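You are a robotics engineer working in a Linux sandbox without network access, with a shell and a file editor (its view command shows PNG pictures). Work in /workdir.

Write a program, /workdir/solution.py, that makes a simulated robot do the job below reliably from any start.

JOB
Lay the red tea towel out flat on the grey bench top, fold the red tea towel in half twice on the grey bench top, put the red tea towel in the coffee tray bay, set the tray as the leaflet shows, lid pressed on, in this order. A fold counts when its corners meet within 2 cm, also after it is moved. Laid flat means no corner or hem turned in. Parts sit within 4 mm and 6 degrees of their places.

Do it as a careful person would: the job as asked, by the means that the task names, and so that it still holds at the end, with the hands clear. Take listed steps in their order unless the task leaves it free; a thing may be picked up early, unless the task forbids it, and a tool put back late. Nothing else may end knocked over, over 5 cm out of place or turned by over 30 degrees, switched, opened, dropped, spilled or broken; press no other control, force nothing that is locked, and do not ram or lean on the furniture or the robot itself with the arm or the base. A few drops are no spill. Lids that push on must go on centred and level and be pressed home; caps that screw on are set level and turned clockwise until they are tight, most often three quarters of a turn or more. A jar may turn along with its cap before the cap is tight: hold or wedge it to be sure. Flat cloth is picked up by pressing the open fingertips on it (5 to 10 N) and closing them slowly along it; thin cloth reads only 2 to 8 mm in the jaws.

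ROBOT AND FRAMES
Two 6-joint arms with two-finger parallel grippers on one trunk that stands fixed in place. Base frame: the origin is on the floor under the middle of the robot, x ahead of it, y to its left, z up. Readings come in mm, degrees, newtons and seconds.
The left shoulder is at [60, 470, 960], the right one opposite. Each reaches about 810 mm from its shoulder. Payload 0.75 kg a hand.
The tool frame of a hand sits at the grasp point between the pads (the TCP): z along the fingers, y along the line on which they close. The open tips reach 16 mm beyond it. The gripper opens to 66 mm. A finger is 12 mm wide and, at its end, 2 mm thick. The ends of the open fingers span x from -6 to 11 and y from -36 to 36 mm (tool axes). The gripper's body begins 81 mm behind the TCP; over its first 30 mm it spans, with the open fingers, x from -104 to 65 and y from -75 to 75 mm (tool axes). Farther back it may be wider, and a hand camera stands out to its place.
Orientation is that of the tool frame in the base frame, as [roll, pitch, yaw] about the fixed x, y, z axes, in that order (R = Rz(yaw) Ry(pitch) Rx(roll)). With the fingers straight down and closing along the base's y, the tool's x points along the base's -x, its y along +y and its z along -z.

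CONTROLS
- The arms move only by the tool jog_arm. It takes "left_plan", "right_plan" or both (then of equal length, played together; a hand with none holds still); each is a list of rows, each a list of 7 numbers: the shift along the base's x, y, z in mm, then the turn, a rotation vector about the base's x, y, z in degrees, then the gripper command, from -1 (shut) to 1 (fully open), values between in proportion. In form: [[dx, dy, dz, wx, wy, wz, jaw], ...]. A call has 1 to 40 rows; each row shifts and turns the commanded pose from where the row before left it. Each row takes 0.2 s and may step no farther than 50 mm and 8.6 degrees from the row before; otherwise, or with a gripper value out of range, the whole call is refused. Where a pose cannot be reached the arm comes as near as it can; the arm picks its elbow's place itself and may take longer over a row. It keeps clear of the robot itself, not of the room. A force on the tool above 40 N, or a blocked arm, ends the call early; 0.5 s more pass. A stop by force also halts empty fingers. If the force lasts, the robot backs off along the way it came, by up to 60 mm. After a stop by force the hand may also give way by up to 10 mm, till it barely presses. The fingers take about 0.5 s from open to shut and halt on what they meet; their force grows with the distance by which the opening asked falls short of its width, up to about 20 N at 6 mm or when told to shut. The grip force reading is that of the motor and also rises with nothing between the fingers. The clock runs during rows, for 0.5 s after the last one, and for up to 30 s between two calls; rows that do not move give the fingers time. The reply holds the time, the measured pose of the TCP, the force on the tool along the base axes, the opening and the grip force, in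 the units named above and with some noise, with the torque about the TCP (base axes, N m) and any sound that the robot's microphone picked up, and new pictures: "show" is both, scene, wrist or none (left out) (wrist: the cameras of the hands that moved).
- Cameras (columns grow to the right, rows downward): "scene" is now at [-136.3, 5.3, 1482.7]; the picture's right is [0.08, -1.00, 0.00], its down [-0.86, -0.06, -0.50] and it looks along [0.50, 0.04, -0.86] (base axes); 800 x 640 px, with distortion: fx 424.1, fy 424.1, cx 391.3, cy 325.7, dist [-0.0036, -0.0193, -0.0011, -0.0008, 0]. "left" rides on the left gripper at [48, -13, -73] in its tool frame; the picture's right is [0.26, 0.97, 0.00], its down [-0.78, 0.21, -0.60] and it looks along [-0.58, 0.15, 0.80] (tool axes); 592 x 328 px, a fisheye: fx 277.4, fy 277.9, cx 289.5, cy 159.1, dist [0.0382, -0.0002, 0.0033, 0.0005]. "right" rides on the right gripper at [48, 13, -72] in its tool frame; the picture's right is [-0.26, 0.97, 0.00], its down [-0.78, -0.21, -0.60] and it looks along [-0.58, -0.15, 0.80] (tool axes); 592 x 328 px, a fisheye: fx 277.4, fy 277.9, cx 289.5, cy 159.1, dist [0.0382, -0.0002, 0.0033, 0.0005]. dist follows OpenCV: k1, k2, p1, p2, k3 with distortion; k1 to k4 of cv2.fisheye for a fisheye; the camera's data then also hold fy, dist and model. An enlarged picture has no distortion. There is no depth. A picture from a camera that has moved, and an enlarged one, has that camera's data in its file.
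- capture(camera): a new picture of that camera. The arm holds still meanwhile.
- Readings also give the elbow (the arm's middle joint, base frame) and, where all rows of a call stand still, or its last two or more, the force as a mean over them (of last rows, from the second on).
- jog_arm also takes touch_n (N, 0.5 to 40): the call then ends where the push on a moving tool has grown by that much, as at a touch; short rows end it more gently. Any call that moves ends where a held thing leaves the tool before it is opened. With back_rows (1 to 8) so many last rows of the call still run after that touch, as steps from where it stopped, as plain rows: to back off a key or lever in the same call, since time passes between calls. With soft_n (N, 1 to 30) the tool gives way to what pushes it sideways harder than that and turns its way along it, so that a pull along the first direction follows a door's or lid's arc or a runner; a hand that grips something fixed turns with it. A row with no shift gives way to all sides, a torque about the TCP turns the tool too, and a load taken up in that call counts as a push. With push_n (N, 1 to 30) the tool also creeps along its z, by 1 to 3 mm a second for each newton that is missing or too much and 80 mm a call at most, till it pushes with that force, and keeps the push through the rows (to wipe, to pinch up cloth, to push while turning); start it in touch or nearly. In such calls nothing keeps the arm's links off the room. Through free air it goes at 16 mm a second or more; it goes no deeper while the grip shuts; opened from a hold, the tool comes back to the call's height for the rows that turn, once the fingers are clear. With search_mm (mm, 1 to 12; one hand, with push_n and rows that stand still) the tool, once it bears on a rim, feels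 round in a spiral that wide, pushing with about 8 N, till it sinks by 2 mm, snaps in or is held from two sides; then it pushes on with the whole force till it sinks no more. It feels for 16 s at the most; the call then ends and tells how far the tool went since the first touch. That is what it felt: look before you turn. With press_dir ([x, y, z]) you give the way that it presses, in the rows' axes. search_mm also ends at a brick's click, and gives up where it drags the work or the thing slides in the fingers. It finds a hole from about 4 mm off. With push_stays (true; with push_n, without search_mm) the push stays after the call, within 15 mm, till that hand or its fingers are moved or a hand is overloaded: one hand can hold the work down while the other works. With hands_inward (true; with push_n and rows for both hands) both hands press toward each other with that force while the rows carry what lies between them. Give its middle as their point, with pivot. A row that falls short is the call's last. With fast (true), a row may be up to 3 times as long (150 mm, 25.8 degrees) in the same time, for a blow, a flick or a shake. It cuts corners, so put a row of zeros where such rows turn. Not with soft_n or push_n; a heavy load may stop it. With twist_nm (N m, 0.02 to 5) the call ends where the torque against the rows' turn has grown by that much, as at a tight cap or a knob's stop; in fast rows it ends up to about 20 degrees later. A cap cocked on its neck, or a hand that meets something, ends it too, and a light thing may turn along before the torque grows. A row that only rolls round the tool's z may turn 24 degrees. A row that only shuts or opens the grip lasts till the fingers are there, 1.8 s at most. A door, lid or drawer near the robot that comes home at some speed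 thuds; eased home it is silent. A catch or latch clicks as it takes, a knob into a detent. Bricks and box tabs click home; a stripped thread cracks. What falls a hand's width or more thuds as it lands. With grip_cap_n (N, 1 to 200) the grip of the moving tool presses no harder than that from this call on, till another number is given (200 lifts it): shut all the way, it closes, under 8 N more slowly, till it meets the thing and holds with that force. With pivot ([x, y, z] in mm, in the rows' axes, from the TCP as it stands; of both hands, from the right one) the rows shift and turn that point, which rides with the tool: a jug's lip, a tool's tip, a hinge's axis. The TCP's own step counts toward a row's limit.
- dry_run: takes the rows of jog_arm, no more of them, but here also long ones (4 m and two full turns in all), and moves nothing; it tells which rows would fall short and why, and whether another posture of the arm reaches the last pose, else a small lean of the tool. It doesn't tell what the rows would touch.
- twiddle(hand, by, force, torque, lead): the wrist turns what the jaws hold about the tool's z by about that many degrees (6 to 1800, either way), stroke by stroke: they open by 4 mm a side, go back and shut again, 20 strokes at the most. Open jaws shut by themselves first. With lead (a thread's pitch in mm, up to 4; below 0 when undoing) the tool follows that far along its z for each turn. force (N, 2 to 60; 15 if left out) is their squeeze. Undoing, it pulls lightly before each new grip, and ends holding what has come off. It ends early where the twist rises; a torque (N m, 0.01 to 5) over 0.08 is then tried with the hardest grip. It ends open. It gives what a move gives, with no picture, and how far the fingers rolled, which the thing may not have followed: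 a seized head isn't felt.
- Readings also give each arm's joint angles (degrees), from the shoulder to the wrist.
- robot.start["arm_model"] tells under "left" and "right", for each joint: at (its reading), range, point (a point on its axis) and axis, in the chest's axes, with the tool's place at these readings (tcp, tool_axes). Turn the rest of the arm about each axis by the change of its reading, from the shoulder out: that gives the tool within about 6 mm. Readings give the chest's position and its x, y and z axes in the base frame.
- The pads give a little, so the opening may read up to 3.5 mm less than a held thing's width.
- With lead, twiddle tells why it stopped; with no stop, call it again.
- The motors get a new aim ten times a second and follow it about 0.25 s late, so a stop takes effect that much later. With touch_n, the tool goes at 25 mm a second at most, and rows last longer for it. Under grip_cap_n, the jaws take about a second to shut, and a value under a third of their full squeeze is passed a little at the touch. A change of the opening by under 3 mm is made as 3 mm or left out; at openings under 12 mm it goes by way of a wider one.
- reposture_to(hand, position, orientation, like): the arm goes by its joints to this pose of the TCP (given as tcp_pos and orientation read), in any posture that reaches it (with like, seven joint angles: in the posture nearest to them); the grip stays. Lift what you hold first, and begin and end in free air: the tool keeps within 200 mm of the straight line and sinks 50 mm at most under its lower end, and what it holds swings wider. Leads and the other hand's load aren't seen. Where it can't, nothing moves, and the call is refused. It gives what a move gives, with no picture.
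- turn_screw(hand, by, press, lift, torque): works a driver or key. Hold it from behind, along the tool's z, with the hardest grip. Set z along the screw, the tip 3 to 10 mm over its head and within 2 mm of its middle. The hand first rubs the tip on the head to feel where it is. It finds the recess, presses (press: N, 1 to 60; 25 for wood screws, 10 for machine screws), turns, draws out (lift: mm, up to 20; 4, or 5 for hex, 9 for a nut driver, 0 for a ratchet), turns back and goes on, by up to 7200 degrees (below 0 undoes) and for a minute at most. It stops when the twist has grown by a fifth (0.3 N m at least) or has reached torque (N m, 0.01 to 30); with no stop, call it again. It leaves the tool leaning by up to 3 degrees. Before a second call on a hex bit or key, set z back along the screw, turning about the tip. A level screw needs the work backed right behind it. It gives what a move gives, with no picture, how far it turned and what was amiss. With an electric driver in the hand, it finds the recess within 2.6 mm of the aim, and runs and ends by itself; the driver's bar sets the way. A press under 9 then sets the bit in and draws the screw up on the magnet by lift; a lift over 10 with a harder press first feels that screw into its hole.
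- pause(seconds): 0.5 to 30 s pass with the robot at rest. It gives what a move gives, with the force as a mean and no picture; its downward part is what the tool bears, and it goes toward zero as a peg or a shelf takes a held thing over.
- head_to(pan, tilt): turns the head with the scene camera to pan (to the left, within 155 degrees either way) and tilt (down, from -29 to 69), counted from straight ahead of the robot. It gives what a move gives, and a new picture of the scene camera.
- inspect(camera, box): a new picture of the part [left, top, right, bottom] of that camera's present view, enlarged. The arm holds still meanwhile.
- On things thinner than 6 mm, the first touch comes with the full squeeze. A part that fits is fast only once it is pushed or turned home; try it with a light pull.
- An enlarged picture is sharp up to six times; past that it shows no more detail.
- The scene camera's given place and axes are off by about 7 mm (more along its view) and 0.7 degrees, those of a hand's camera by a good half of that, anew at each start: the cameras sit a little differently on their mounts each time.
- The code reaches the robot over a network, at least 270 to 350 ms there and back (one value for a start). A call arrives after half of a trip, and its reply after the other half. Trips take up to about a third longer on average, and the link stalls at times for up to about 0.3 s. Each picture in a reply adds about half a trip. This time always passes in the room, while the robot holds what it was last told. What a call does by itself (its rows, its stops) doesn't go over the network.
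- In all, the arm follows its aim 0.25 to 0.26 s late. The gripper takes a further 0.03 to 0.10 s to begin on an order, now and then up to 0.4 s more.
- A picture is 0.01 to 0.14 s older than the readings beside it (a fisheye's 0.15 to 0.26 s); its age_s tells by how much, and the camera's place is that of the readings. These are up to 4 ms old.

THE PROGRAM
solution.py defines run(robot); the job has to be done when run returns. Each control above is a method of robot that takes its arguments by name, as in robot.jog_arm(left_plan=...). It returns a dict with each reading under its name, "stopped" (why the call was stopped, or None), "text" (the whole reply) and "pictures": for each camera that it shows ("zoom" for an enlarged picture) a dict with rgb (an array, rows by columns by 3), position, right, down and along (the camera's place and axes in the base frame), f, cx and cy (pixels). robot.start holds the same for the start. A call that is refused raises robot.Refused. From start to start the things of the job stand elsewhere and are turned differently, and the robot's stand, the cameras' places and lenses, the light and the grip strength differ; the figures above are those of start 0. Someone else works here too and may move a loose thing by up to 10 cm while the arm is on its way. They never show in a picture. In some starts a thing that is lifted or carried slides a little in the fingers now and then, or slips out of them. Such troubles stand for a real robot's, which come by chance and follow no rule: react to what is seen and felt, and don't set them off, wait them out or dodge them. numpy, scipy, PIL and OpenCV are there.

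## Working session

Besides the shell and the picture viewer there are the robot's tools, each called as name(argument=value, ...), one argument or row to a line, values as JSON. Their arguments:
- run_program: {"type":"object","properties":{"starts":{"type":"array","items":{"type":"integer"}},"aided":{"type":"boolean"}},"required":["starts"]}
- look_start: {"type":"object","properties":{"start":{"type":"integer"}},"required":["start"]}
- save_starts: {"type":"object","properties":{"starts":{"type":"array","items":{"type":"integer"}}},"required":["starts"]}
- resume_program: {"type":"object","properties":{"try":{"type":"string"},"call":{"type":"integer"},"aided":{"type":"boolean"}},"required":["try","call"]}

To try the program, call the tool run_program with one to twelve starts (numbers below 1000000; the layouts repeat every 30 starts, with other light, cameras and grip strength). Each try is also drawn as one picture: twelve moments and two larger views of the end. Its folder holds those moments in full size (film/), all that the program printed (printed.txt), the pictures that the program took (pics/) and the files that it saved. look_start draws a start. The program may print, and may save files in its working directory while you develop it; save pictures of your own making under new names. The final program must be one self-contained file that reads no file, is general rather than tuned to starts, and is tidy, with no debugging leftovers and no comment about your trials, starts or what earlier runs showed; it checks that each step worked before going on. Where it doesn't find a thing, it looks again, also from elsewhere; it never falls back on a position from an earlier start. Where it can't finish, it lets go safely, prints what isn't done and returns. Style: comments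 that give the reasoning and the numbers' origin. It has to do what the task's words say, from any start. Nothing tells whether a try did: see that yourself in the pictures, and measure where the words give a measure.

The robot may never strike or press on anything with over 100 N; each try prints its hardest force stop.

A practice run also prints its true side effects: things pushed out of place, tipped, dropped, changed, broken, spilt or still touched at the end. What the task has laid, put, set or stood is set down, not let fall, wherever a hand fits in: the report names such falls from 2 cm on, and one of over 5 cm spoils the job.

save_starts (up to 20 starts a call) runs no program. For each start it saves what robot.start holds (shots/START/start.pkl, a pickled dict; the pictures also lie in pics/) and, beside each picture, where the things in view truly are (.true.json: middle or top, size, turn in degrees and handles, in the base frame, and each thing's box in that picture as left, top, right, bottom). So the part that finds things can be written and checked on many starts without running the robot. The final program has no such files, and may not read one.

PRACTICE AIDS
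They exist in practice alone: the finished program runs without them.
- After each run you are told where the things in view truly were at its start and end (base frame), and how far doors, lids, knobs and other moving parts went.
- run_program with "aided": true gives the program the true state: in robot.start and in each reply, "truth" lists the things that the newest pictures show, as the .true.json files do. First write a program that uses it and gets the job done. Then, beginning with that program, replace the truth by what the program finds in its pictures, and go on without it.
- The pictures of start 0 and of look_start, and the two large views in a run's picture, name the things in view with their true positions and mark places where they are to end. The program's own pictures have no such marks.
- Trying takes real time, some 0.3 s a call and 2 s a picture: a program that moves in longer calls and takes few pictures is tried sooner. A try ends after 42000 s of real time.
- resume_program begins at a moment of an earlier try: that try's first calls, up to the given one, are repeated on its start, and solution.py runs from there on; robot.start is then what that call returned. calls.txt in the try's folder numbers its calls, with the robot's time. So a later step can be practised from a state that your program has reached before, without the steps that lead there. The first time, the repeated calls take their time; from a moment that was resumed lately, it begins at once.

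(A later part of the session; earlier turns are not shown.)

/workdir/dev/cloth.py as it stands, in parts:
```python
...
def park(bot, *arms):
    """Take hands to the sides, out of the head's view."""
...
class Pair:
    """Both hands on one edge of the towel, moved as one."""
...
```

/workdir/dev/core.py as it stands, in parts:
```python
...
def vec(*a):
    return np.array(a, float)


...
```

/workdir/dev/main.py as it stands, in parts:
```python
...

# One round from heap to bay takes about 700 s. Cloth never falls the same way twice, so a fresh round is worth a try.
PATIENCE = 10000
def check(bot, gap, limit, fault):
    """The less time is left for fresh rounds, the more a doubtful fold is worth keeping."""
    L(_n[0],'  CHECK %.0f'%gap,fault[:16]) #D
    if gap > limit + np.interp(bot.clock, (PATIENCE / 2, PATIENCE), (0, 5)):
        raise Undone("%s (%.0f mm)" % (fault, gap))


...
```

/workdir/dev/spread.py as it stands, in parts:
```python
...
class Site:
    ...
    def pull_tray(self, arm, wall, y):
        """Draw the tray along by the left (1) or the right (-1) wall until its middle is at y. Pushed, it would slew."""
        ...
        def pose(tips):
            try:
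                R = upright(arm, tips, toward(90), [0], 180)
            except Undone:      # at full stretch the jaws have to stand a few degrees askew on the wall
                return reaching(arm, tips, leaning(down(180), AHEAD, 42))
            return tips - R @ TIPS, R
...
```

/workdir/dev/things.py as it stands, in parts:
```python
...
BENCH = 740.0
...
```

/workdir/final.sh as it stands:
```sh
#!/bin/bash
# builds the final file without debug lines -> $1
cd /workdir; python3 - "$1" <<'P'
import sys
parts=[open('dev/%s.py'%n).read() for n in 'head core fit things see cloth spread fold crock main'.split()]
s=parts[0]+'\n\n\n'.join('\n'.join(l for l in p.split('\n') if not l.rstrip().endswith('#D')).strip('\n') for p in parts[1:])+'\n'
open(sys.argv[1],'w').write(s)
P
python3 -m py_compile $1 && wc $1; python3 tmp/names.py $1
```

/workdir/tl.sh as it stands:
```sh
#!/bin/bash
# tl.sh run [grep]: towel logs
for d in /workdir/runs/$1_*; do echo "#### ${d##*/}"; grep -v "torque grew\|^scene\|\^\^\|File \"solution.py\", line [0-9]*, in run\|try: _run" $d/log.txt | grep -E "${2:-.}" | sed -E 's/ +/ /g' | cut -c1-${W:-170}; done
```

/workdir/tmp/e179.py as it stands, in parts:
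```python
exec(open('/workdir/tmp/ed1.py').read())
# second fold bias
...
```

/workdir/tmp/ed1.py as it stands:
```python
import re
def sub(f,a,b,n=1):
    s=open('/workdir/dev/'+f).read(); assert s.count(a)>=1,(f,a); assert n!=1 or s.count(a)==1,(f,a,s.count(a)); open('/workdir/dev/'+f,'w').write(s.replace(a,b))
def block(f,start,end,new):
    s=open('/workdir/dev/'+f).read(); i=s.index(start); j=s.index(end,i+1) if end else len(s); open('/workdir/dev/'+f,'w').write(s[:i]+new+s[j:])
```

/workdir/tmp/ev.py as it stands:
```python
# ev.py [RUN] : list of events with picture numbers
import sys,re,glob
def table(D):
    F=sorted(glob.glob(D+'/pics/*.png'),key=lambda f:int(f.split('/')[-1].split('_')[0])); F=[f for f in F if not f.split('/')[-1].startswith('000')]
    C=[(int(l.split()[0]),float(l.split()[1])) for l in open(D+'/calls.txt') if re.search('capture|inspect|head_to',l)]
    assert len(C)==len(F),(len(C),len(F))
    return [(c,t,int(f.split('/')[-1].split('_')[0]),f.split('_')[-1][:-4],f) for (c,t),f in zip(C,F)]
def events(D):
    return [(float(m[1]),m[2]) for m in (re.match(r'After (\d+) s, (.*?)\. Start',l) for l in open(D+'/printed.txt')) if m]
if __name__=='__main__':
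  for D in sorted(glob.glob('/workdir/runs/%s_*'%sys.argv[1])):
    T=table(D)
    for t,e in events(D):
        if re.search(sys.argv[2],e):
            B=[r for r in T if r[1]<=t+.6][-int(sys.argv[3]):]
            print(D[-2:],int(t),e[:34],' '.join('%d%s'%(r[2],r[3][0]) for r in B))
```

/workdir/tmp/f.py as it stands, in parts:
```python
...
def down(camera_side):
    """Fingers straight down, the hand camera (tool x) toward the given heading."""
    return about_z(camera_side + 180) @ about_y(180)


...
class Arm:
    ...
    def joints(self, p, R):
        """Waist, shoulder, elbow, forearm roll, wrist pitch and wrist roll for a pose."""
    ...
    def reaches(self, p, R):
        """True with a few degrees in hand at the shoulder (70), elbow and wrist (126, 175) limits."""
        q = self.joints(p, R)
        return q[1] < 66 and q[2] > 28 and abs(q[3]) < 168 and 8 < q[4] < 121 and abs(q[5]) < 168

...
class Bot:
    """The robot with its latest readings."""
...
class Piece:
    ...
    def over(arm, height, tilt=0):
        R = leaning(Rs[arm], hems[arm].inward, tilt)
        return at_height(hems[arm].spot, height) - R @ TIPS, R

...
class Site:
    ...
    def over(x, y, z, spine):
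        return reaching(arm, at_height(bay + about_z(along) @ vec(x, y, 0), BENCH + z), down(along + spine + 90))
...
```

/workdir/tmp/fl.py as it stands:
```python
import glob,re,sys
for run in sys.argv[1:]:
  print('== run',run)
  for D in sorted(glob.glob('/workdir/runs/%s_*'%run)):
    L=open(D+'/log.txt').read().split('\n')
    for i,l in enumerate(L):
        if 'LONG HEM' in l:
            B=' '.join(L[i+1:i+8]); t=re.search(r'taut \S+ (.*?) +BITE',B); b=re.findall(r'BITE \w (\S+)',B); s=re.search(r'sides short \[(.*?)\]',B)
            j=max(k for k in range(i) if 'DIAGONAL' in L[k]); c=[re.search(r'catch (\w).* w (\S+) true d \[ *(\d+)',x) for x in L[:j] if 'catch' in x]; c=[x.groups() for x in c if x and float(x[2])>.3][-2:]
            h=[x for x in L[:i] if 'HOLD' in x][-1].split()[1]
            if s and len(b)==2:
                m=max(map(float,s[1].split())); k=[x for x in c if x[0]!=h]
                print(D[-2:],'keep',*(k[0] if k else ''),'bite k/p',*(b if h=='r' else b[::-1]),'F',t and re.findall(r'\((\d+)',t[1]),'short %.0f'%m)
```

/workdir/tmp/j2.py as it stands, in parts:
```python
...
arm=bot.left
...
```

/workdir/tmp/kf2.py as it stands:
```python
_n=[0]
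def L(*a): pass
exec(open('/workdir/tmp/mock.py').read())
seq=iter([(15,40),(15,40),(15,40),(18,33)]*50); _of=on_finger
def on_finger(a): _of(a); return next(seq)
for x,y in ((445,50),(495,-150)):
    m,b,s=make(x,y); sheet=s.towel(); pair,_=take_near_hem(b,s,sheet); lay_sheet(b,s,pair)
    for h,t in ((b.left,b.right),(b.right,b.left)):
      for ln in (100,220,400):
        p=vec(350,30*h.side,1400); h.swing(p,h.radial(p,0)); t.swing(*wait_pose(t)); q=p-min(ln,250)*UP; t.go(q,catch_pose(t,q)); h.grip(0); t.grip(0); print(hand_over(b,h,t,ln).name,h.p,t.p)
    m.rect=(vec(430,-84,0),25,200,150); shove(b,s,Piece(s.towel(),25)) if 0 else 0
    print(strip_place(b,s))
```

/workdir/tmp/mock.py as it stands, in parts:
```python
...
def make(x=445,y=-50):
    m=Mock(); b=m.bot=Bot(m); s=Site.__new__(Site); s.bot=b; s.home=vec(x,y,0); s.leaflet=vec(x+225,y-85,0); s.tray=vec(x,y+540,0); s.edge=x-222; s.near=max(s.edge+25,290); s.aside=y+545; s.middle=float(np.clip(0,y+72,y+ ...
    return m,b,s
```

```bash
cd /workdir && cat > tmp/k3.py <<'E'
exec(open('/workdir/tmp/mock.py').read())
for x,y in ((445,50),(495,-150),(395,-50)):
  for side in (1,-1):
    m,b,s=make(x,y); keeper=b.left if side>0 else b.right; arm=b.right if side>0 else b.left
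    pair=Pair(b,332,{e:down(90*arm.side) for e in (arm,keeper)},across=keeper); pair.splay=18; hang=271; o=[]
    for X,z,lean in ((60,hang+70,-15),(-20,hang+50,-15),(-63,hang+14,-10),(40,hang-32,-10),(hang-30,30,0),(hang-4,11,5)):
        tips=vec(s.near+X,s.middle+side*175,BENCH+z); p,R=pair.pose(keeper,tips,0,lean)
        o.append('%d/%d%s'%(np.degrees(np.arcsin(R[1,2]*side)),np.degrees(np.arcsin(R[0,2])),'' if keeper.reaches(p,R) else '!')+str(keeper.joints(p,R)[3:].round()))
    print(x,y,keeper.name,*o)
E
python3 tmp/k3.py 2>&1 | grep -v "^site\|^leaflet"
```

```text
445 50 left 20/-11[  11.  119. -120.] 22/-13[   7.  115. -129.] 22/-9[   7.  105. -139.] 22/-9[  11.   98. -128.] 22/0[  20.   74. -125.] 22/4[  23.   70. -128.]
445 50 right -2/2[ -1. 110. 142.] 6/-6[  3. 116. 150.] 16/-7[  1. 119. 156.] 14/-4[ -4. 116. 145.] 4/19[-19.  67. 147.] 3/26[-26.  59. 154.]
495 -150 left 11/-3[   5.  118. -134.] 17/-10[   1.  118. -142.] 22/-9[   2.  113. -149.] 22/-9[   7.  110. -138.] 17/7[  18.   82. -134.] 15/14[  23.   73. -139.]
495 -150 right 13/-5[ -6. 118. 131.] 19/-12[ -2. 119. 139.] 22/-9[ -3. 110. 147.] 22/-9[ -8. 107. 136.] 20/2[-18.  87. 130.] 19/9[-22.  78. 134.]
395 -50 left 15/-7[   6.  121. -131.] 22/-13[   2.  121. -140.] 22/-9[   3.  109. -148.] 22/-9[   7.  106. -136.] 22/0[  17.   90. -129.] 20/7[  21.   81. -133.]
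395 -50 right 11/-4[ -5. 118. 135.] 17/-10[ -0. 118. 143.] 22/-9[ -2. 113. 151.] 22/-9[ -6. 110. 139.] 18/4[-17.  88. 133.] 17/11[-21.  79. 137.]
```

run_program(
  starts=[103,104,105,106,107,108,109,110,111,112,113,114],
  aided=true,
)

```text
start 103: the program ran to its end; ended at 290 s after 187 calls; force stops 0; side effects: ct towel is still touched; picture: runs/179_start103/film.png
truly, at the start (base frame, mm): red tea towel middle [395.0, 299.0, 761.0], its own corners [[399.0, 365.0, 741.0], [497.0, 290.0, 760.0], [428.0, 177.0, 741.0], [333.0, 362.0, 742.0]], 28% lying open; grey bench top top [575.0, 60.0, 740.0], turned -90.0 degrees; coffee tray bay top [395.0, 33.0, 745.0], turned -90.0 degrees; espresso cup middle [268.0, -304.0, 777.0], turned -90.0 degrees; espresso cup middle [352.0, -304.0, 777.0], turned -90.0 degrees; espresso cup middle [267.0, -388.0, 777.0], turned -90.0 degrees; espresso cup middle [540.0, -391.0, 777.0], turned 71.0 degrees; sugar pot middle [436.0, -305.0, 779.0], turned -90.0 degrees; milk flask middle [550.0, -304.0, 786.0], turned 107.0 degrees; sugar pot lid middle [370.0, -379.0, 762.0], turned -8.0 degrees; coffee tray middle [395.0, -50.0, 755.0], turned -90.0 degrees; crockery board middle [387.0, -347.0, 744.0], turned -90.0 degrees
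truly, at the end (base frame, mm): red tea towel middle [357.0, -16.0, 1193.0], its own corners [[347.0, -100.0, 1333.0], [451.0, 80.0, 1125.0], [344.0, 159.0, 1182.0], [389.0, -144.0, 1240.0]], 19% lying open; grey bench top top [575.0, 60.0, 740.0], turned -90.0 degrees; coffee tray bay top [396.0, 563.0, 745.0], turned -90.0 degrees; espresso cup middle [268.0, -304.0, 777.0], turned -90.0 degrees; espresso cup middle [352.0, -304.0, 777.0], turned -90.0 degrees; espresso cup middle [267.0, -388.0, 777.0], turned -90.0 degrees; espresso cup middle [540.0, -391.0, 777.0], turned 71.0 degrees; sugar pot middle [436.0, -305.0, 779.0], turned -90.0 degrees; milk flask middle [550.0, -304.0, 786.0], turned 107.0 degrees; sugar pot lid middle [370.0, -379.0, 762.0], turned -8.0 degrees

start 104: the program ran to its end; ended at 288 s after 131 calls; force stops 0; side effects: ct towel is still touched; picture: runs/179_start104/film.png
truly, at the start (base frame, mm): red tea towel middle [361.0, 406.0, 761.0], its own corners [[343.0, 476.0, 741.0], [465.0, 393.0, 754.0], [383.0, 259.0, 741.0], [231.0, 459.0, 741.0]], 32% lying open; grey bench top top [575.0, 110.0, 740.0], turned -90.0 degrees; coffee tray bay top [395.0, 83.0, 745.0], turned -90.0 degrees; espresso cup middle [284.0, -244.0, 777.0], turned -93.0 degrees; espresso cup middle [368.0, -248.0, 777.0], turned -93.0 degrees; espresso cup middle [280.0, -328.0, 777.0], turned -93.0 degrees; espresso cup middle [527.0, -349.0, 777.0], turned 119.0 degrees; sugar pot middle [452.0, -252.0, 779.0], turned -93.0 degrees; milk flask middle [526.0, -269.0, 786.0], turned 11.0 degrees; sugar pot lid middle [398.0, -335.0, 762.0], turned 111.0 degrees; coffee tray middle [395.0, 0.0, 755.0], turned -90.0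 degrees; crockery board middle [402.0, -292.0, 744.0], turned -93.0 degrees
truly, at the end (base frame, mm): red tea towel middle [474.0, 48.0, 742.0], its own corners [[325.0, -136.0, 741.0], [347.0, 258.0, 741.0], [626.0, 230.0, 741.0], [595.0, -161.0, 741.0]], 93% lying open; grey bench top top [575.0, 110.0, 740.0], turned -90.0 degrees; espresso cup middle [284.0, -244.0, 777.0], turned -93.0 degrees; espresso cup middle [368.0, -248.0, 777.0], turned -93.0 degrees; espresso cup middle [280.0, -328.0, 777.0], turned -93.0 degrees; espresso cup middle [527.0, -349.0, 777.0], turned 119.0 degrees; sugar pot middle [452.0, -252.0, 779.0], turned -93.0 degrees; milk flask middle [526.0, -269.0, 786.0], turned 11.0 degrees; sugar pot lid middle [398.0, -335.0, 762.0], turned 111.0 degrees; crockery board middle [402.0, -292.0, 744.0], turned -93.0 degrees; leaflet middle [709.0, -79.0, 873.0], turned -90.0 degrees

start 105: the program ran to its end; ended at 287 s after 140 calls; force stops 0; side effects: none; picture: runs/179_start105/film.png
truly, at the start (base frame, mm): red tea towel middle [351.0, 300.0, 763.0], its own corners [[370.0, 366.0, 744.0], [452.0, 273.0, 756.0], [357.0, 255.0, 799.0], [272.0, 388.0, 741.0]], 28% lying open; grey bench top top [625.0, 10.0, 740.0], turned -90.0 degrees; coffee tray bay top [445.0, -17.0, 745.0], turned -90.0 degrees; espresso cup middle [321.0, -344.0, 777.0], turned -92.0 degrees; espresso cup middle [414.0, -377.0, 777.0], turned -96.0 degrees; espresso cup middle [595.0, -468.0, 777.0], turned 25.0 degrees; espresso cup middle [367.0, -477.0, 774.0], turned 23.0 degrees; sugar pot middle [516.0, -355.0, 779.0], turned 158.0 degrees; milk flask middle [603.0, -350.0, 786.0], turned 72.0 degrees; sugar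 pot lid middle [457.0, -475.0, 760.0], turned -9.0 degrees; coffee tray middle [445.0, -100.0, 755.0], turned -90.0 degrees; crockery board middle [440.0, -391.0, 744.0], turned -92.0 degrees
truly, at the end (base frame, mm): red tea towel middle [484.0, -4.0, 742.0], its own corners [[358.0, -195.0, 741.0], [364.0, 187.0, 741.0], [588.0, 203.0, 741.0], [631.0, -183.0, 741.0]], 84% lying open; grey bench top top [625.0, 10.0, 740.0], turned -90.0 degrees; espresso cup middle [321.0, -344.0, 777.0], turned -92.0 degrees; espresso cup middle [414.0, -377.0, 777.0], turned -96.0 degrees; espresso cup middle [595.0, -468.0, 777.0], turned 25.0 degrees; espresso cup middle [367.0, -477.0, 774.0], turned 23.0 degrees; sugar pot middle [516.0, -355.0, 779.0], turned 158.0 degrees; milk flask middle [603.0, -350.0, 786.0], turned 72.0 degrees; sugar pot lid middle [457.0, -475.0, 760.0], turned -9.0 degrees; crockery board middle [440.0, -391.0, 744.0], turned -92.0 degrees; leaflet middle [762.0, -189.0, 873.0], turned -89.0 degrees; coffee tray middle [442.0, 446.0, 755.0], turned -93.0 degrees

start 106: the program ran to its end; ended at 286 s after 135 calls; force stops 0; side effects: none; picture: runs/179_start106/film.png
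truly, at the start (base frame, mm): red tea towel middle [444.0, 357.0, 760.0], its own corners [[440.0, 426.0, 741.0], [535.0, 336.0, 753.0], [437.0, 191.0, 741.0], [344.0, 435.0, 741.0]], 30% lying open; grey bench top top [675.0, 110.0, 740.0], turned -90.0 degrees; coffee tray bay top [495.0, 83.0, 745.0], turned -90.0 degrees; espresso cup middle [363.0, -254.0, 777.0], turned -89.0 degrees; espresso cup middle [447.0, -253.0, 777.0], turned -89.0 degrees; espresso cup middle [364.0, -338.0, 777.0], turned -89.0 degrees; espresso cup middle [490.0, -333.0, 777.0], turned 130.0 degrees; sugar pot middle [531.0, -251.0, 779.0], turned -89.0 degrees; milk flask middle [662.0, -178.0, 778.0], turned 175.0 degrees; sugar pot lid middle [593.0, -338.0, 762.0], turned 79.0 degrees; coffee tray middle [495.0, 0.0, 755.0], turned -90.0 degrees; crockery board middle [483.0, -294.0, 744.0], turned -89.0 degrees
truly, at the end (base frame, mm): red tea towel middle [484.0, 62.0, 741.0], its own corners [[338.0, -125.0, 741.0], [343.0, 265.0, 741.0], [640.0, 246.0, 741.0], [625.0, -141.0, 744.0]], 98% lying open; grey bench top top [675.0, 110.0, 740.0], turned -90.0 degrees; coffee tray bay top [481.0, 597.0, 745.0], turned -93.0 degrees; espresso cup middle [363.0, -254.0, 777.0], turned -89.0 degrees; espresso cup middle [447.0, -253.0, 777.0], turned -89.0 degrees; espresso cup middle [364.0, -338.0, 777.0], turned -89.0 degrees; espresso cup middle [490.0, -333.0, 777.0], turned 130.0 degrees; sugar pot middle [531.0, -251.0, 779.0], turned -89.0 degrees; milk flask middle [662.0, -178.0, 778.0], turned 175.0 degrees; sugar pot lid middle [593.0, -338.0, 762.0], turned 79.0 degrees; crockery board middle [483.0, -294.0, 744.0], turned -89.0 degrees; worn feed tyre middle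 [435.0, 135.0, 345.0], turned 0.0 degrees
truly, parts that move: brown carton back bottom flap turns from 90 (shut) to 0 (open) degrees: 0 at the start, 0 to 0 on the way, 0 at the end; brown carton front bottom flap turns from 90 (shut) to 0 (open) degrees: 0 at the start, 0 to 0 on the way, 0 at the end; brown carton right bottom flap turns from 90 (shut) to 0 (open) degrees: -0 at the start, -0 to -0 on the way, -0 at the end

start 107: the program ran to its end; ended at 289 s after 138 calls; force stops 0; side effects: ct towel is still touched; picture: runs/179_start107/film.png
truly, at the start (base frame, mm): red tea towel middle [438.0, 380.0, 763.0], its own corners [[461.0, 438.0, 743.0], [525.0, 335.0, 761.0], [442.0, 342.0, 772.0], [387.0, 479.0, 741.0]], 23% lying open; grey bench top top [625.0, 60.0, 740.0], turned -90.0 degrees; coffee tray bay top [445.0, 33.0, 745.0], turned -90.0 degrees; espresso cup middle [315.0, -298.0, 777.0], turned -90.0 degrees; espresso cup middle [399.0, -298.0, 777.0], turned -90.0 degrees; espresso cup middle [311.0, -426.0, 775.0], turned -83.0 degrees; espresso cup middle [399.0, -382.0, 777.0], turned -90.0 degrees; sugar pot middle [483.0, -298.0, 779.0], turned -90.0 degrees; milk flask middle [619.0, -324.0, 782.0], turned -11.0 degrees; sugar pot lid middle [589.0, -404.0, 762.0], turned -79.0 degrees; coffee tray middle [445.0, -50.0, 755.0], turned -90.0 degrees; crockery board middle [435.0, -340.0, 744.0], turned -90.0 degrees; leaflet middle [755.0, -130.0, 873.0], turned -90.0 degrees
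truly, at the end (base frame, mm): red tea towel middle [503.0, 39.0, 746.0], its own corners [[388.0, 128.0, 741.0], [563.0, -198.0, 757.0], [335.0, -37.0, 741.0], [535.0, 268.0, 774.0]], 54% lying open; grey bench top top [625.0, 60.0, 740.0], turned -90.0 degrees; coffee tray bay top [453.0, 577.0, 745.0], turned -89.0 degrees; espresso cup middle [315.0, -298.0, 777.0], turned -90.0 degrees; espresso cup middle [399.0, -298.0, 777.0], turned -90.0 degrees; espresso cup middle [311.0, -426.0, 775.0], turned -83.0 degrees; espresso cup middle [399.0, -382.0, 777.0], turned -90.0 degrees; sugar pot middle [483.0, -298.0, 779.0], turned -90.0 degrees; milk flask middle [619.0, -324.0, 782.0], turned -11.0 degrees; sugar pot lid middle [589.0, -404.0, 762.0], turned -79.0 degrees; coffee tray middle [453.0, 494.0, 755.0], turned -89.0 degrees; leaflet middle [755.0, -130.0, 873.0], turned -90.0 degrees
After 216 s, the towel left the fingers. Starting the towel again.

start 108: the program ran to its end; ended at 287 s after 143 calls; force stops 0; side effects: ct towel is still touched; picture: runs/179_start108/film.png
truly, at the start (base frame, mm): red tea towel middle [395.0, 253.0, 760.0], its own corners [[438.0, 349.0, 759.0], [505.0, 202.0, 766.0], [366.0, 200.0, 802.0], [330.0, 336.0, 741.0]], 30% lying open; grey bench top top [625.0, 10.0, 740.0], turned -90.0 degrees; coffee tray bay top [445.0, -17.0, 745.0], turned -90.0 degrees; espresso cup middle [305.0, -371.0, 777.0], turned -178.0 degrees; espresso cup middle [399.0, -343.0, 777.0], turned -91.0 degrees; espresso cup middle [590.0, -422.0, 777.0], turned 148.0 degrees; espresso cup middle [397.0, -427.0, 777.0], turned -91.0 degrees; sugar pot middle [496.0, -336.0, 779.0], turned -180.0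 degrees; milk flask middle [565.0, -347.0, 786.0], turned -91.0 degrees; sugar pot lid middle [481.0, -429.0, 762.0], turned -91.0 degrees; coffee tray middle [445.0, -100.0, 755.0], turned -90.0 degrees; crockery board middle [434.0, -386.0, 744.0], turned -91.0 degrees
truly, at the end (base frame, mm): red tea towel middle [284.0, 12.0, 967.0], its own corners [[253.0, -181.0, 1059.0], [289.0, 173.0, 1089.0], [265.0, 213.0, 925.0], [264.0, -136.0, 785.0]], 14% lying open; grey bench top top [625.0, 10.0, 740.0], turned -90.0 degrees; coffee tray bay top [442.0, 519.0, 745.0], turned -93.0 degrees; espresso cup middle [305.0, -371.0, 777.0], turned -178.0 degrees; espresso cup middle [399.0, -343.0, 777.0], turned -91.0 degrees; espresso cup middle [590.0, -422.0, 777.0], turned 148.0 degrees; espresso cup middle [397.0, -427.0, 777.0], turned -91.0 degrees; sugar pot middle [496.0, -336.0, 779.0], turned -180.0 degrees; milk flask middle [565.0, -347.0, 786.0], turned -91.0 degrees; sugar pot lid middle [481.0, -429.0, 762.0], turned -91.0 degrees; crockery board middle [434.0, -386.0, 744.0], turned -91.0 degrees
After 172 s, no tip of the triangle lies free. Starting the towel again.

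start 109: the program ran to its end; ended at 292 s after 151 calls; force stops 0; side effects: none; picture: runs/179_start109/film.png
truly, at the start (base frame, mm): red tea towel middle [464.0, 206.0, 764.0], its own corners [[469.0, 278.0, 741.0], [572.0, 200.0, 756.0], [502.0, 86.0, 741.0], [401.0, 262.0, 742.0]], 28% lying open; grey bench top top [675.0, -40.0, 740.0], turned -90.0 degrees; coffee tray bay top [495.0, -67.0, 745.0], turned -90.0 degrees; espresso cup middle [365.0, -398.0, 777.0], turned -90.0 degrees; espresso cup middle [449.0, -398.0, 777.0], turned -90.0 degrees; espresso cup middle [365.0, -482.0, 777.0], turned -90.0 degrees; espresso cup middle [449.0, -482.0, 777.0], turned -90.0 degrees; sugar pot middle [548.0, -405.0, 779.0], turned 46.0 degrees; milk flask middle [642.0, -423.0, 786.0], turned 55.0 degrees; sugar pot lid middle [640.0, -507.0, 762.0], turned -71.0 degrees; coffee tray middle [495.0, -150.0, 755.0], turned -90.0 degrees; crockery board middle [485.0, -440.0, 744.0], turned -90.0 degrees
truly, at the end (base frame, mm): red tea towel middle [514.0, -31.0, 745.0], its own corners [[338.0, 94.0, 741.0], [531.0, -250.0, 741.0], [455.0, -168.0, 742.0], [605.0, 172.0, 745.0]], 61% lying open; grey bench top top [675.0, -40.0, 740.0], turned -90.0 degrees; espresso cup middle [365.0, -398.0, 777.0], turned -90.0 degrees; espresso cup middle [449.0, -398.0, 777.0], turned -90.0 degrees; espresso cup middle [365.0, -482.0, 777.0], turned -90.0 degrees; espresso cup middle [449.0, -482.0, 777.0], turned -90.0 degrees; sugar pot middle [548.0, -405.0, 779.0], turned 46.0 degrees; milk flask middle [642.0, -423.0, 786.0], turned 55.0 degrees; sugar pot lid middle [640.0, -507.0, 762.0], turned -71.0 degrees; coffee tray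 middle [491.0, 394.0, 755.0], turned -91.0 degrees; leaflet middle [805.0, -230.0, 873.0], turned -90.0 degrees; crockery board middle [485.0, -440.0, 744.0], turned -90.0 degrees
truly, parts that move: brown carton back bottom flap turns from 90 (shut) to 0 (open) degrees: 0 at the start, 0 to 0 on the way, 0 at the end; brown carton front bottom flap turns from 90 (shut) to 0 (open) degrees: 0 at the start, 0 to 0 on the way, 0 at the end; brown carton left bottom flap turns from 90 (shut) to 0 (open) degrees: 0 at the start, 0 to 0 on the way, 0 at the end; brown carton right bottom flap turns from 90 (shut) to 0 (open) degrees: -0 at the start, -0 to -0 on the way, -0 at the end
After 272 s, the near hem does not lie free. Starting the towel again.

start 110: the program ran to its end; ended at 287 s after 133 calls; force stops 0; side effects: none; picture: runs/179_start110/film.png
truly, at the start (base frame, mm): red tea towel middle [497.0, 391.0, 761.0], its own corners [[488.0, 453.0, 741.0], [603.0, 355.0, 771.0], [508.0, 350.0, 763.0], [431.0, 467.0, 741.0]], 28% lying open; grey bench top top [675.0, 60.0, 740.0], turned -90.0 degrees; coffee tray bay top [495.0, 33.0, 745.0], turned -90.0 degrees; espresso cup middle [375.0, -308.0, 777.0], turned -87.0 degrees; espresso cup middle [459.0, -304.0, 777.0], turned -87.0 degrees; espresso cup middle [379.0, -392.0, 777.0], turned -87.0 degrees; espresso cup middle [626.0, -428.0, 774.0], turned 18.0 degrees; sugar pot middle [543.0, -300.0, 779.0], turned -87.0 degrees; milk flask middle [624.0, -296.0, 786.0], turned -87.0 degrees; sugar pot lid middle [538.0, -426.0, 760.0], turned 88.0 degrees; coffee tray middle [495.0, -50.0, 755.0], turned -90.0 degrees; crockery board middle [497.0, -344.0,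 744.0], turned -87.0 degrees
truly, at the end (base frame, mm): red tea towel middle [493.0, 8.0, 743.0], its own corners [[362.0, 218.0, 741.0], [361.0, -175.0, 741.0], [633.0, -127.0, 748.0], [657.0, 168.0, 742.0]], 88% lying open; grey bench top top [675.0, 60.0, 740.0], turned -90.0 degrees; espresso cup middle [375.0, -308.0, 777.0], turned -87.0 degrees; espresso cup middle [459.0, -304.0, 777.0], turned -87.0 degrees; espresso cup middle [379.0, -392.0, 777.0], turned -87.0 degrees; espresso cup middle [626.0, -428.0, 774.0], turned 18.0 degrees; sugar pot middle [543.0, -300.0, 779.0], turned -87.0 degrees; milk flask middle [624.0, -296.0, 786.0], turned -87.0 degrees; sugar pot lid middle [538.0, -426.0, 760.0], turned 88.0 degrees; crockery board middle [497.0, -344.0, 744.0], turned -87.0 degrees; worn feed tyre middle [435.0, 85.0, 345.0], turned 0.0 degrees
truly, parts that move: brown carton left bottom flap turns from 90 (shut) to 0 (open) degrees: 0 at the start, 0 to 0 on the way, 0 at the end; brown carton front bottom flap turns from 90 (shut) to 0 (open) degrees: 0 at the start, 0 to 0 on the way, 0 at the end; brown carton back bottom flap turns from 90 (shut) to 0 (open) degrees: 0 at the start, 0 to 0 on the way, 0 at the end; brown carton right bottom flap turns from 90 (shut) to 0 (open) degrees: -0 at the start, -0 to -0 on the way, -0 at the end

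start 111: the program ran to its end; ended at 291 s after 154 calls; force stops 0; side effects: ct towel is still touched; picture: runs/179_start111/film.png
truly, at the start (base frame, mm): red tea towel middle [423.0, 412.0, 760.0], its own corners [[483.0, 474.0, 746.0], [518.0, 366.0, 763.0], [398.0, 283.0, 741.0], [390.0, 517.0, 742.0]], 27% lying open; grey bench top top [575.0, 110.0, 740.0], turned -90.0 degrees; coffee tray bay top [395.0, 83.0, 745.0], turned -90.0 degrees; espresso cup middle [265.0, -248.0, 777.0], turned -90.0 degrees; espresso cup middle [349.0, -248.0, 777.0], turned -90.0 degrees; espresso cup middle [265.0, -332.0, 777.0], turned -90.0 degrees; espresso cup middle [406.0, -343.0, 777.0], turned 67.0 degrees; sugar pot middle [433.0, -248.0, 779.0], turned -90.0 degrees; milk flask middle [573.0, -272.0, 782.0], turned 178.0 degrees; sugar pot lid middle [492.0, -343.0, 762.0], turned -119.0 degrees; coffee tray middle [395.0, 0.0, 755.0], turned -90.0 degrees; crockery board middle [385.0, -290.0, 744.0], turned -90.0 degrees; leaflet middle [709.0, -98.0, 873.0], turned -91.0 degrees
truly, at the end (base frame, mm): red tea towel middle [451.0, 72.0, 743.0], its own corners [[549.0, 266.0, 760.0], [569.0, -116.0, 765.0], [289.0, -115.0, 741.0], [348.0, 277.0, 745.0]], 89% lying open; grey bench top top [575.0, 110.0, 740.0], turned -90.0 degrees; espresso cup middle [265.0, -248.0, 777.0], turned -90.0 degrees; espresso cup middle [349.0, -248.0, 777.0], turned -90.0 degrees; espresso cup middle [265.0, -332.0, 777.0], turned -90.0 degrees; espresso cup middle [406.0, -343.0, 777.0], turned 67.0 degrees; sugar pot middle [433.0, -248.0, 779.0], turned -90.0 degrees; milk flask middle [573.0, -272.0, 782.0], turned 178.0 degrees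; sugar pot lid middle [492.0, -343.0, 762.0], turned -119.0 degrees; leaflet middle [709.0, -98.0, 873.0], turned -91.0 degrees; crockery board middle [385.0, -290.0, 744.0], turned -90.0 degrees; coffee tray middle [383.0, 547.0, 755.0], turned -94.0 degrees

start 112: the program ran to its end; ended at 288 s after 134 calls; force stops 0; side effects: none; picture: runs/179_start112/film.png
truly, at the start (base frame, mm): red tea towel middle [472.0, 441.0, 764.0], its own corners [[480.0, 488.0, 741.0], [540.0, 373.0, 750.0], [431.0, 395.0, 817.0], [456.0, 562.0, 741.0]], 26% lying open; grey bench top top [625.0, 110.0, 740.0], turned -90.0 degrees; coffee tray bay top [445.0, 83.0, 745.0], turned -90.0 degrees; espresso cup middle [332.0, -251.0, 777.0], turned -86.0 degrees; espresso cup middle [416.0, -246.0, 777.0], turned -86.0 degrees; espresso cup middle [345.0, -379.0, 775.0], turned -104.0 degrees; espresso cup middle [421.0, -330.0, 777.0], turned -86.0 degrees; sugar pot middle [500.0, -240.0, 779.0], turned -86.0 degrees; milk flask middle [607.0, -265.0, 786.0], turned 61.0 degrees; sugar pot lid middle [590.0, -363.0, 760.0], turned 55.0 degrees; coffee tray middle [445.0, 0.0, 755.0], turned -90.0 degrees; crockery board middle [454.0, -285.0, 744.0], turned -86.0 degrees
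truly, at the end (base frame, mm): red tea towel middle [499.0, 78.0, 743.0], its own corners [[369.0, 275.0, 741.0], [367.0, -123.0, 741.0], [660.0, -90.0, 741.0], [594.0, 271.0, 759.0]], 84% lying open; grey bench top top [625.0, 110.0, 740.0], turned -90.0 degrees; coffee tray bay top [448.0, 626.0, 745.0], turned -90.0 degrees; espresso cup middle [332.0, -251.0, 777.0], turned -86.0 degrees; espresso cup middle [416.0, -246.0, 777.0], turned -86.0 degrees; espresso cup middle [345.0, -379.0, 775.0], turned -104.0 degrees; espresso cup middle [421.0, -330.0, 777.0], turned -86.0 degrees; sugar pot middle [500.0, -240.0, 779.0], turned -86.0 degrees; milk flask middle [607.0, -265.0, 786.0], turned 61.0 degrees; sugar pot lid middle [590.0, -363.0, 760.0], turned 55.0 degrees; crockery board middle [454.0, -285.0, 744.0], turned -86.0 degrees; leaflet middle [755.0, -80.0, 873.0], turned -90.0 degrees

start 113: the program ran to its end; ended at 286 s after 138 calls; force stops 0; side effects: ct towel is still touched; picture: runs/179_start113/film.png
truly, at the start (base frame, mm): red tea towel middle [402.0, 314.0, 762.0], its own corners [[451.0, 376.0, 741.0], [490.0, 273.0, 763.0], [409.0, 289.0, 778.0], [356.0, 415.0, 741.0]], 22% lying open; grey bench top top [625.0, 10.0, 740.0], turned -90.0 degrees; coffee tray bay top [445.0, -17.0, 745.0], turned -90.0 degrees; espresso cup middle [315.0, -348.0, 777.0], turned -90.0 degrees; espresso cup middle [399.0, -348.0, 777.0], turned -90.0 degrees; espresso cup middle [315.0, -432.0, 777.0], turned -90.0 degrees; espresso cup middle [399.0, -432.0, 777.0], turned -90.0 degrees; sugar pot middle [470.0, -338.0, 779.0], turned -109.0 degrees; milk flask middle [565.0, -348.0, 786.0], turned -90.0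 degrees; sugar pot lid middle [578.0, -430.0, 762.0], turned 41.0 degrees; coffee tray middle [445.0, -100.0, 755.0], turned -90.0 degrees; crockery board middle [435.0, -390.0, 744.0], turned -90.0 degrees
truly, at the end (base frame, mm): red tea towel middle [492.0, -12.0, 742.0], its own corners [[614.0, 186.0, 741.0], [634.0, -194.0, 741.0], [359.0, -209.0, 741.0], [362.0, 185.0, 741.0]], 89% lying open; grey bench top top [625.0, 10.0, 740.0], turned -90.0 degrees; espresso cup middle [315.0, -348.0, 777.0], turned -90.0 degrees; espresso cup middle [399.0, -348.0, 777.0], turned -90.0 degrees; espresso cup middle [315.0, -432.0, 777.0], turned -90.0 degrees; espresso cup middle [399.0, -432.0, 777.0], turned -90.0 degrees; sugar pot middle [470.0, -338.0, 779.0], turned -109.0 degrees; milk flask middle [565.0, -348.0, 786.0], turned -90.0 degrees; sugar pot lid middle [578.0, -430.0, 762.0], turned 41.0 degrees; crockery board middle [435.0, -390.0, 744.0], turned -90.0 degrees; leaflet middle [762.0, -191.0, 873.0], turned -88.0 degrees; coffee tray middle [441.0, 453.0, 755.0], turned -92.0 degrees

start 114: the program ran to its end; ended at 285 s after 149 calls; force stops 0; side effects: ct towel is still touched; picture: runs/179_start114/film.png
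truly, at the start (base frame, mm): red tea towel middle [351.0, 340.0, 760.0], its own corners [[351.0, 416.0, 741.0], [458.0, 342.0, 771.0], [360.0, 194.0, 741.0], [285.0, 406.0, 742.0]], 29% lying open; grey bench top top [575.0, 60.0, 740.0], turned -90.0 degrees; coffee tray bay top [395.0, 33.0, 745.0], turned -90.0 degrees; espresso cup middle [273.0, -290.0, 777.0], turned -89.0 degrees; espresso cup middle [358.0, -332.0, 777.0], turned 0.0 degrees; espresso cup middle [274.0, -374.0, 777.0], turned -89.0 degrees; espresso cup middle [355.0, -418.0, 775.0], turned -156.0 degrees; sugar pot middle [441.0, -288.0, 779.0], turned -89.0 degrees; milk flask middle [516.0, -338.0, 786.0], turned -51.0 degrees; sugar pot lid middle [442.0, -372.0, 762.0], turned -89.0 degrees; coffee tray middle [395.0, -50.0, 755.0], turned -90.0 degrees; crockery board middle [394.0, -330.0, 744.0], turned -89.0 degrees
truly, at the end (base frame, mm): red tea towel middle [507.0, 30.0, 747.0], its own corners [[355.0, -85.0, 745.0], [536.0, 246.0, 761.0], [386.0, 130.0, 741.0], [618.0, -175.0, 764.0]], 55% lying open; grey bench top top [575.0, 60.0, 740.0], turned -90.0 degrees; coffee tray bay top [398.0, 585.0, 745.0], turned -91.0 degrees; espresso cup middle [273.0, -290.0, 777.0], turned -89.0 degrees; espresso cup middle [358.0, -332.0, 777.0], turned 0.0 degrees; espresso cup middle [274.0, -374.0, 777.0], turned -89.0 degrees; espresso cup middle [355.0, -418.0, 775.0], turned -156.0 degrees; sugar pot middle [441.0, -288.0, 779.0], turned -89.0 degrees; milk flask middle [516.0, -338.0, 786.0], turned -51.0 degrees; sugar pot lid middle [442.0, -372.0, 762.0], turned -89.0 degrees; crockery board middle [394.0, -330.0, 744.0], turned -89.0 degrees; coffee tray middle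 [397.0, 502.0, 755.0], turned -91.0 degrees; leaflet middle [705.0, -130.0, 873.0], turned -90.0 degrees
After 161 s, the towel left the fingers. Starting the towel again.
```

```bash
cd /workdir; python3 tmp/fl.py 179; for d in runs/179_*; do grep -A4 "LONG HEM" $d/log.txt | grep -E "BITE|taut" | tr -s ' ' | paste - - - | sed "s/^/${d: -2} /" | cut -c1-150; done; W=130 ./tl.sh 179 "sides short|widths|LONG HEM|UNDONE" | grep -v '^####'; python3 tmp/sh.py 179 "SHEET" -5,-4,0 6
```

```text
== run 179
04 keep r 2.0 65 bite k/p 81 -0 F ['26'] short 52
05 keep r 1.5 69 bite k/p 27 4 F ['7', '11', '11', '12'] short 2
06 keep r 1.9 84 bite k/p 69 5 F ['14', '7'] short 7
09 keep r 1.8 122 bite k/p 186 23 F ['8', '11', '0', '11'] short 212
10 keep r 1.7 140 bite k/p 35 17 F ['16', '23'] short 49
12 keep l 1.8 17 bite k/p 76 -3 F ['16', '22'] short 67
13 keep r 1.8 102 bite k/p 29 9 F ['11', '11', '17'] short 6
04  taut 332/329 10.7(26.1)	 BITE l -0 0 19 -6 291	 BITE r 81 6 10 34 253
05  taut 332/332 1.9(7.7) 2.3(11.9) 0.8(11.2) 3.2(12.6)	 BITE l 4 0 15 4 296	 BITE r 27 5 -16 23 292
06  taut 332/329 6.7(14.0) 14.3(7.5)	 BITE l 5 1 13 7 298	 BITE r 69 6 12 26 253
09  taut 332/332 0.4(8.6) 1.7(11.7) 1.0(0.6) 0.3(11.1)	 BITE l 23 14 24 -1 291	 BITE r 186 2 43 -105 108
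10  taut 332/330 7.0(16.6) 17.2(23.9)	 BITE l 17 5 13 18 296	 BITE r 35 -8 -31 18 282
11  taut 332/335 2.3(11.2) 9.0(15.2)	 BITE l 63 -6 21 6 241	 BITE r 12 3 19 12 296
12  taut 332/331 4.0(16.3) 12.5(22.6)	 BITE l 76 12 11 28 249	 BITE r -3 3 13 -2 297
13  taut 332/330 2.4(11.1) 4.9(11.1) 10.2(17.6)	 BITE l 9 -4 18 -12 275	 BITE r 29 8 10 27 293
98 LONG HEM 210.0
 sides short [-0.6 52.4 -5.9 27.7] blunt [ 1.8 3.5 1.7 22.2] ang [ 88. 81. 88. 102.] area 0.915 4
101 LONG HEM 202.1
 sides short [1.2 1.7 1.8 2.1] blunt [1.9 1.8 3.4 2.4] ang [91. 95. 86. 93.] area 0.985 4
98 LONG HEM 205.0
 sides short [-3.4 7.1 -1.8 6.9] blunt [2.6 1.6 1.4 2.3] ang [89. 96. 95. 69.] area 0.979 4
98 LONG HEM 205.6
 widths [0.0, 1.7]
102 UNDONE t=215 the towel left the fingers 
91 UNDONE t=172 no tip of the triangle lies free 
141 LONG HEM 280.2
122 LONG HEM 233.8
 sides short [ -1.5 1.6 -2.3 212.4] blunt [ 1.6 3.2 11.1 9.8] ang [ 93. 93. 62. 115.] area 0.640 5
142 UNDONE t=272 the near hem does not lie free 
98 LONG HEM 206.6
 sides short [-6.7 49. -4.7 4.9] blunt [ 1.7 3.6 1.8 16.5] ang [87. 91. 92. 62.] area 0.886 5
142 LONG HEM 262.0
102 LONG HEM 214.7
 sides short [-7.2 14.7 67. -0. ] blunt [1.4 0.2 6.4 2.8] ang [90. 89. 63. 88.] area 0.858 5
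104 LONG HEM 209.4
 sides short [-1.2 6.4 -2. 0.8] blunt [3.9 1.2 3.6 2.9] ang [82. 91. 93. 95.] area 0.989 4
 widths [1.9, 0.0]
80 UNDONE t=160 the towel left the fingers 
7
```

View /workdir/tmp/m.png

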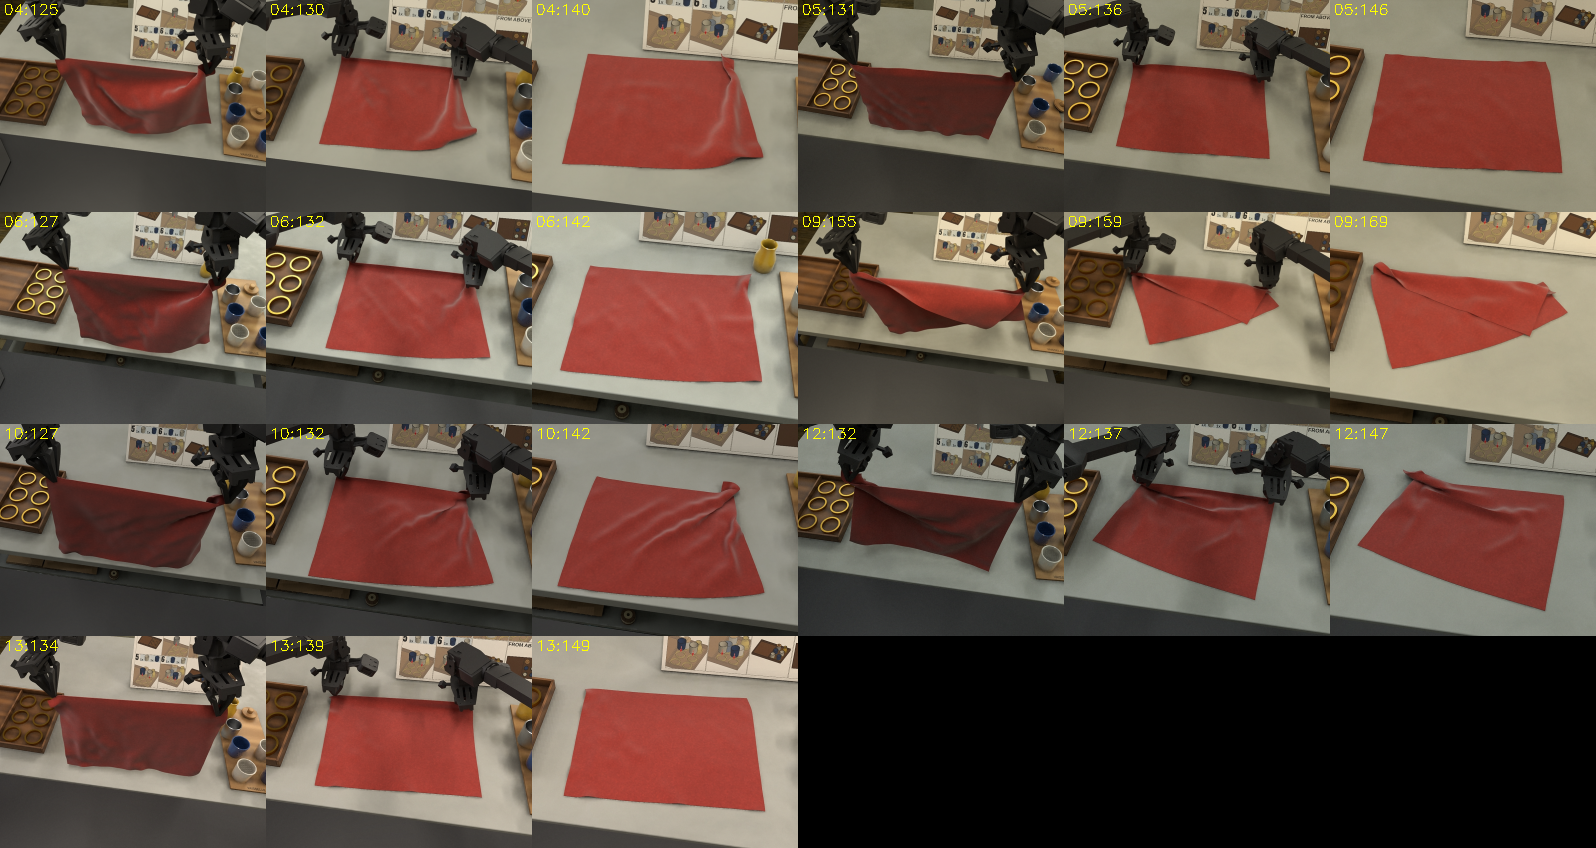

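```bash
cd /workdir && cat > tmp/e180.py <<'E'
exec(open('/workdir/tmp/ed1.py').read())
sub('main.py',"takes about 700 s","takes about 800 s")
sub('main.py',"(PATIENCE / 2, PATIENCE)","(0.7 * PATIENCE, PATIENCE)")
E
python3 tmp/e180.py; for f in cloth spread fold see main; do cp dev/$f.py dev/${f}_180.py; done
./final.sh tmp/f.py; cp tmp/f.py tmp/final_180.py; awk 'length>130{print FILENAME": "FNR": "length}' tmp/f.py; grep -n -i "L(\|trial\|debug\|start [0-9]" tmp/f.py | grep -v "call(\|pixel(\|ravel(\|travel(\|towel(\|roll(\|all(\|radial(\|level(\|local(\|still(\|normal(\|full(\|Sobel(" | head
timeout 200 python3 tmp/kf.py 2>&1 | grep -v LIMIT | tail -4; timeout 200 python3 tmp/kf2.py 2>&1 | grep -v LIMIT | tail -2
cat > tmp/cut.py <<'E'


# Practice harness only: ends the try before the practice time is over.
import time as _time


class _Cut(Exception):
    pass


_plain_call, _plain_run = Bot.call, run


def run(robot):
    begun = _time.time()

    def call(self, control, **arguments):
        wall = _time.time() - begun
        if wall > 203 * 60 or (self.clock > 4000 and wall < 1.2 * self.clock):
            raise _Cut()
        return _plain_call(self, control, **arguments)
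    Bot.call = call
    try:
        _plain_run(robot)
        print("returned by itself after %.0f min" % ((_time.time() - begun) / 60))
    except _Cut:
        print("CUT by the practice harness")
    finally:
        Bot.call = _plain_call
E
cat tmp/f.py tmp/cut.py > solution.py; python3 -m py_compile solution.py && echo ok; cat tmp/kf.py | head -30
```

```text
  2283  15480 112940 tmp/f.py
unused globals {'run', 'ring'}
unused methods []
unused attrs set()
long lines 0 130
303:            columns, rows = np.ceil(uv.max(0)).astype(int) + 6 - origin
366:            n = int(np.ceil(max(max(np.linalg.norm(leg[:3]) / step, np.linalg.norm(leg[3:]) / twist, 1)
1450:def take_diagonal(bot, site, holder):
1603:        take_diagonal(bot, site, holder or pick_up(bot, site))
2165:    return bool(held)
   piece [487.  467.9] 0  195 x 148 fill 0.997
   ends [89.6 68. ] [ 89.6 -80.2]
498    CHECK 0 true 0 (0 0 z0) 0,0 0,0 0,0
0.2712601210328679
left [ 301.2 -175.6 1295.5] [ 378.3   55.9 1319.9]
(array([370., -30.,   0.]), np.float64(25.0))
ok
_n=[0]
def L(*a): pass
exec(open('/workdir/tmp/mock.py').read())
seq=iter([(15,40),(18,33),(20,26)]*50); _of=on_finger
def on_finger(a): _of(a); return next(seq)
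def holds_two(a): return True
def find_tray(b,near): return near
for x,y in ((445,50),(495,-150)):
    m,b,s=make(x,y); sheet=s.towel(); print(flaws(sheet)); m.rect=(vec(365+147,s.middle,0),0,295,392)
    _fc=far_corners
    def far_corners(bot,hems,g,h,w):
        m.rect=(flat(g)-100*toward(h),h,200,w); return _fc(bot,hems,g,h,w)
    first_fold(b,s,sheet); print('t',m.t); m.rect=(vec(420,s.middle,0),90,396,149); st=Piece(s.towel(),90); print(st.gap(b,(1,-1),392))

    n,h=strip_place(b,s); m.rect=(n+196*toward(h),h,396,149); pk=second_fold(b,s,slew(b,s,st)); far_corners=_fc; print(pk.gap(b,[1],196))
    g=vec(min(x+70,505),s.tray[1]-305,0); m.rect=(g+65*toward(-58)-43*toward(32),-58,200,155); tow_in(b,s,shove(b,s,pk))
    m.rect=(placed(BAY,s.tray),0,197,150); print(in_bay(b,s).gap(b,[1],196,752)); print(gap_from_close(b,in_bay(b,s))); one_hand(b); release(b)
```

```bash
cd /workdir && head -5 tmp/mock.py | cut -c1-150; timeout 200 python3 tmp/kf.py 2>&1 | grep -v LIMIT | tail -4; timeout 200 python3 tmp/kf2.py 2>&1 | grep -v LIMIT | tail -1; cat > tmp/kf3.py <<'E'
_n=[0]
def L(*a): pass
exec(open('/workdir/tmp/mock.py').read())
def find_tray(b,near): return near+vec(10,15,0)
for x,y in ((505,-100),(395,50),(505,50)):
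    m,b,s=make(x,y); s.tray=vec(x+8,212,0); s.pull_tray(b.right,-1,y); print(b.right.tips); park(b,b.right); s.tray=vec(x,450,0); s.pull_tray(b.left,-1,178); print(b.left.tips)
E
python3 tmp/kf3.py | tail
```

```text
import json,sys,os
os.makedirs('/tmp/mock',exist_ok=True); src=open('/workdir/solution.py').read(); os.chdir('/tmp/mock'); exec(compile(src,'/workdir/solution.py','exec'
L=lambda *a:print(*a)
class Mock:
    class Refused(Exception): pass
0.7421566975706574
0.8593317738422153
0.9226098827171525
0.26967311247750847
(array([370., -30.,   0.]), np.float64(25.0))
[514.31828848  31.66871242 815.45020885]
[512.90729072 263.89298101 816.52795096]
[406.47699046  35.09756128 819.74474877]
[403.35769289 262.45840494 813.94219891]
[514.31828848  31.66871242 815.45020885]
[512.90729072 263.89298101 816.52795096]
```

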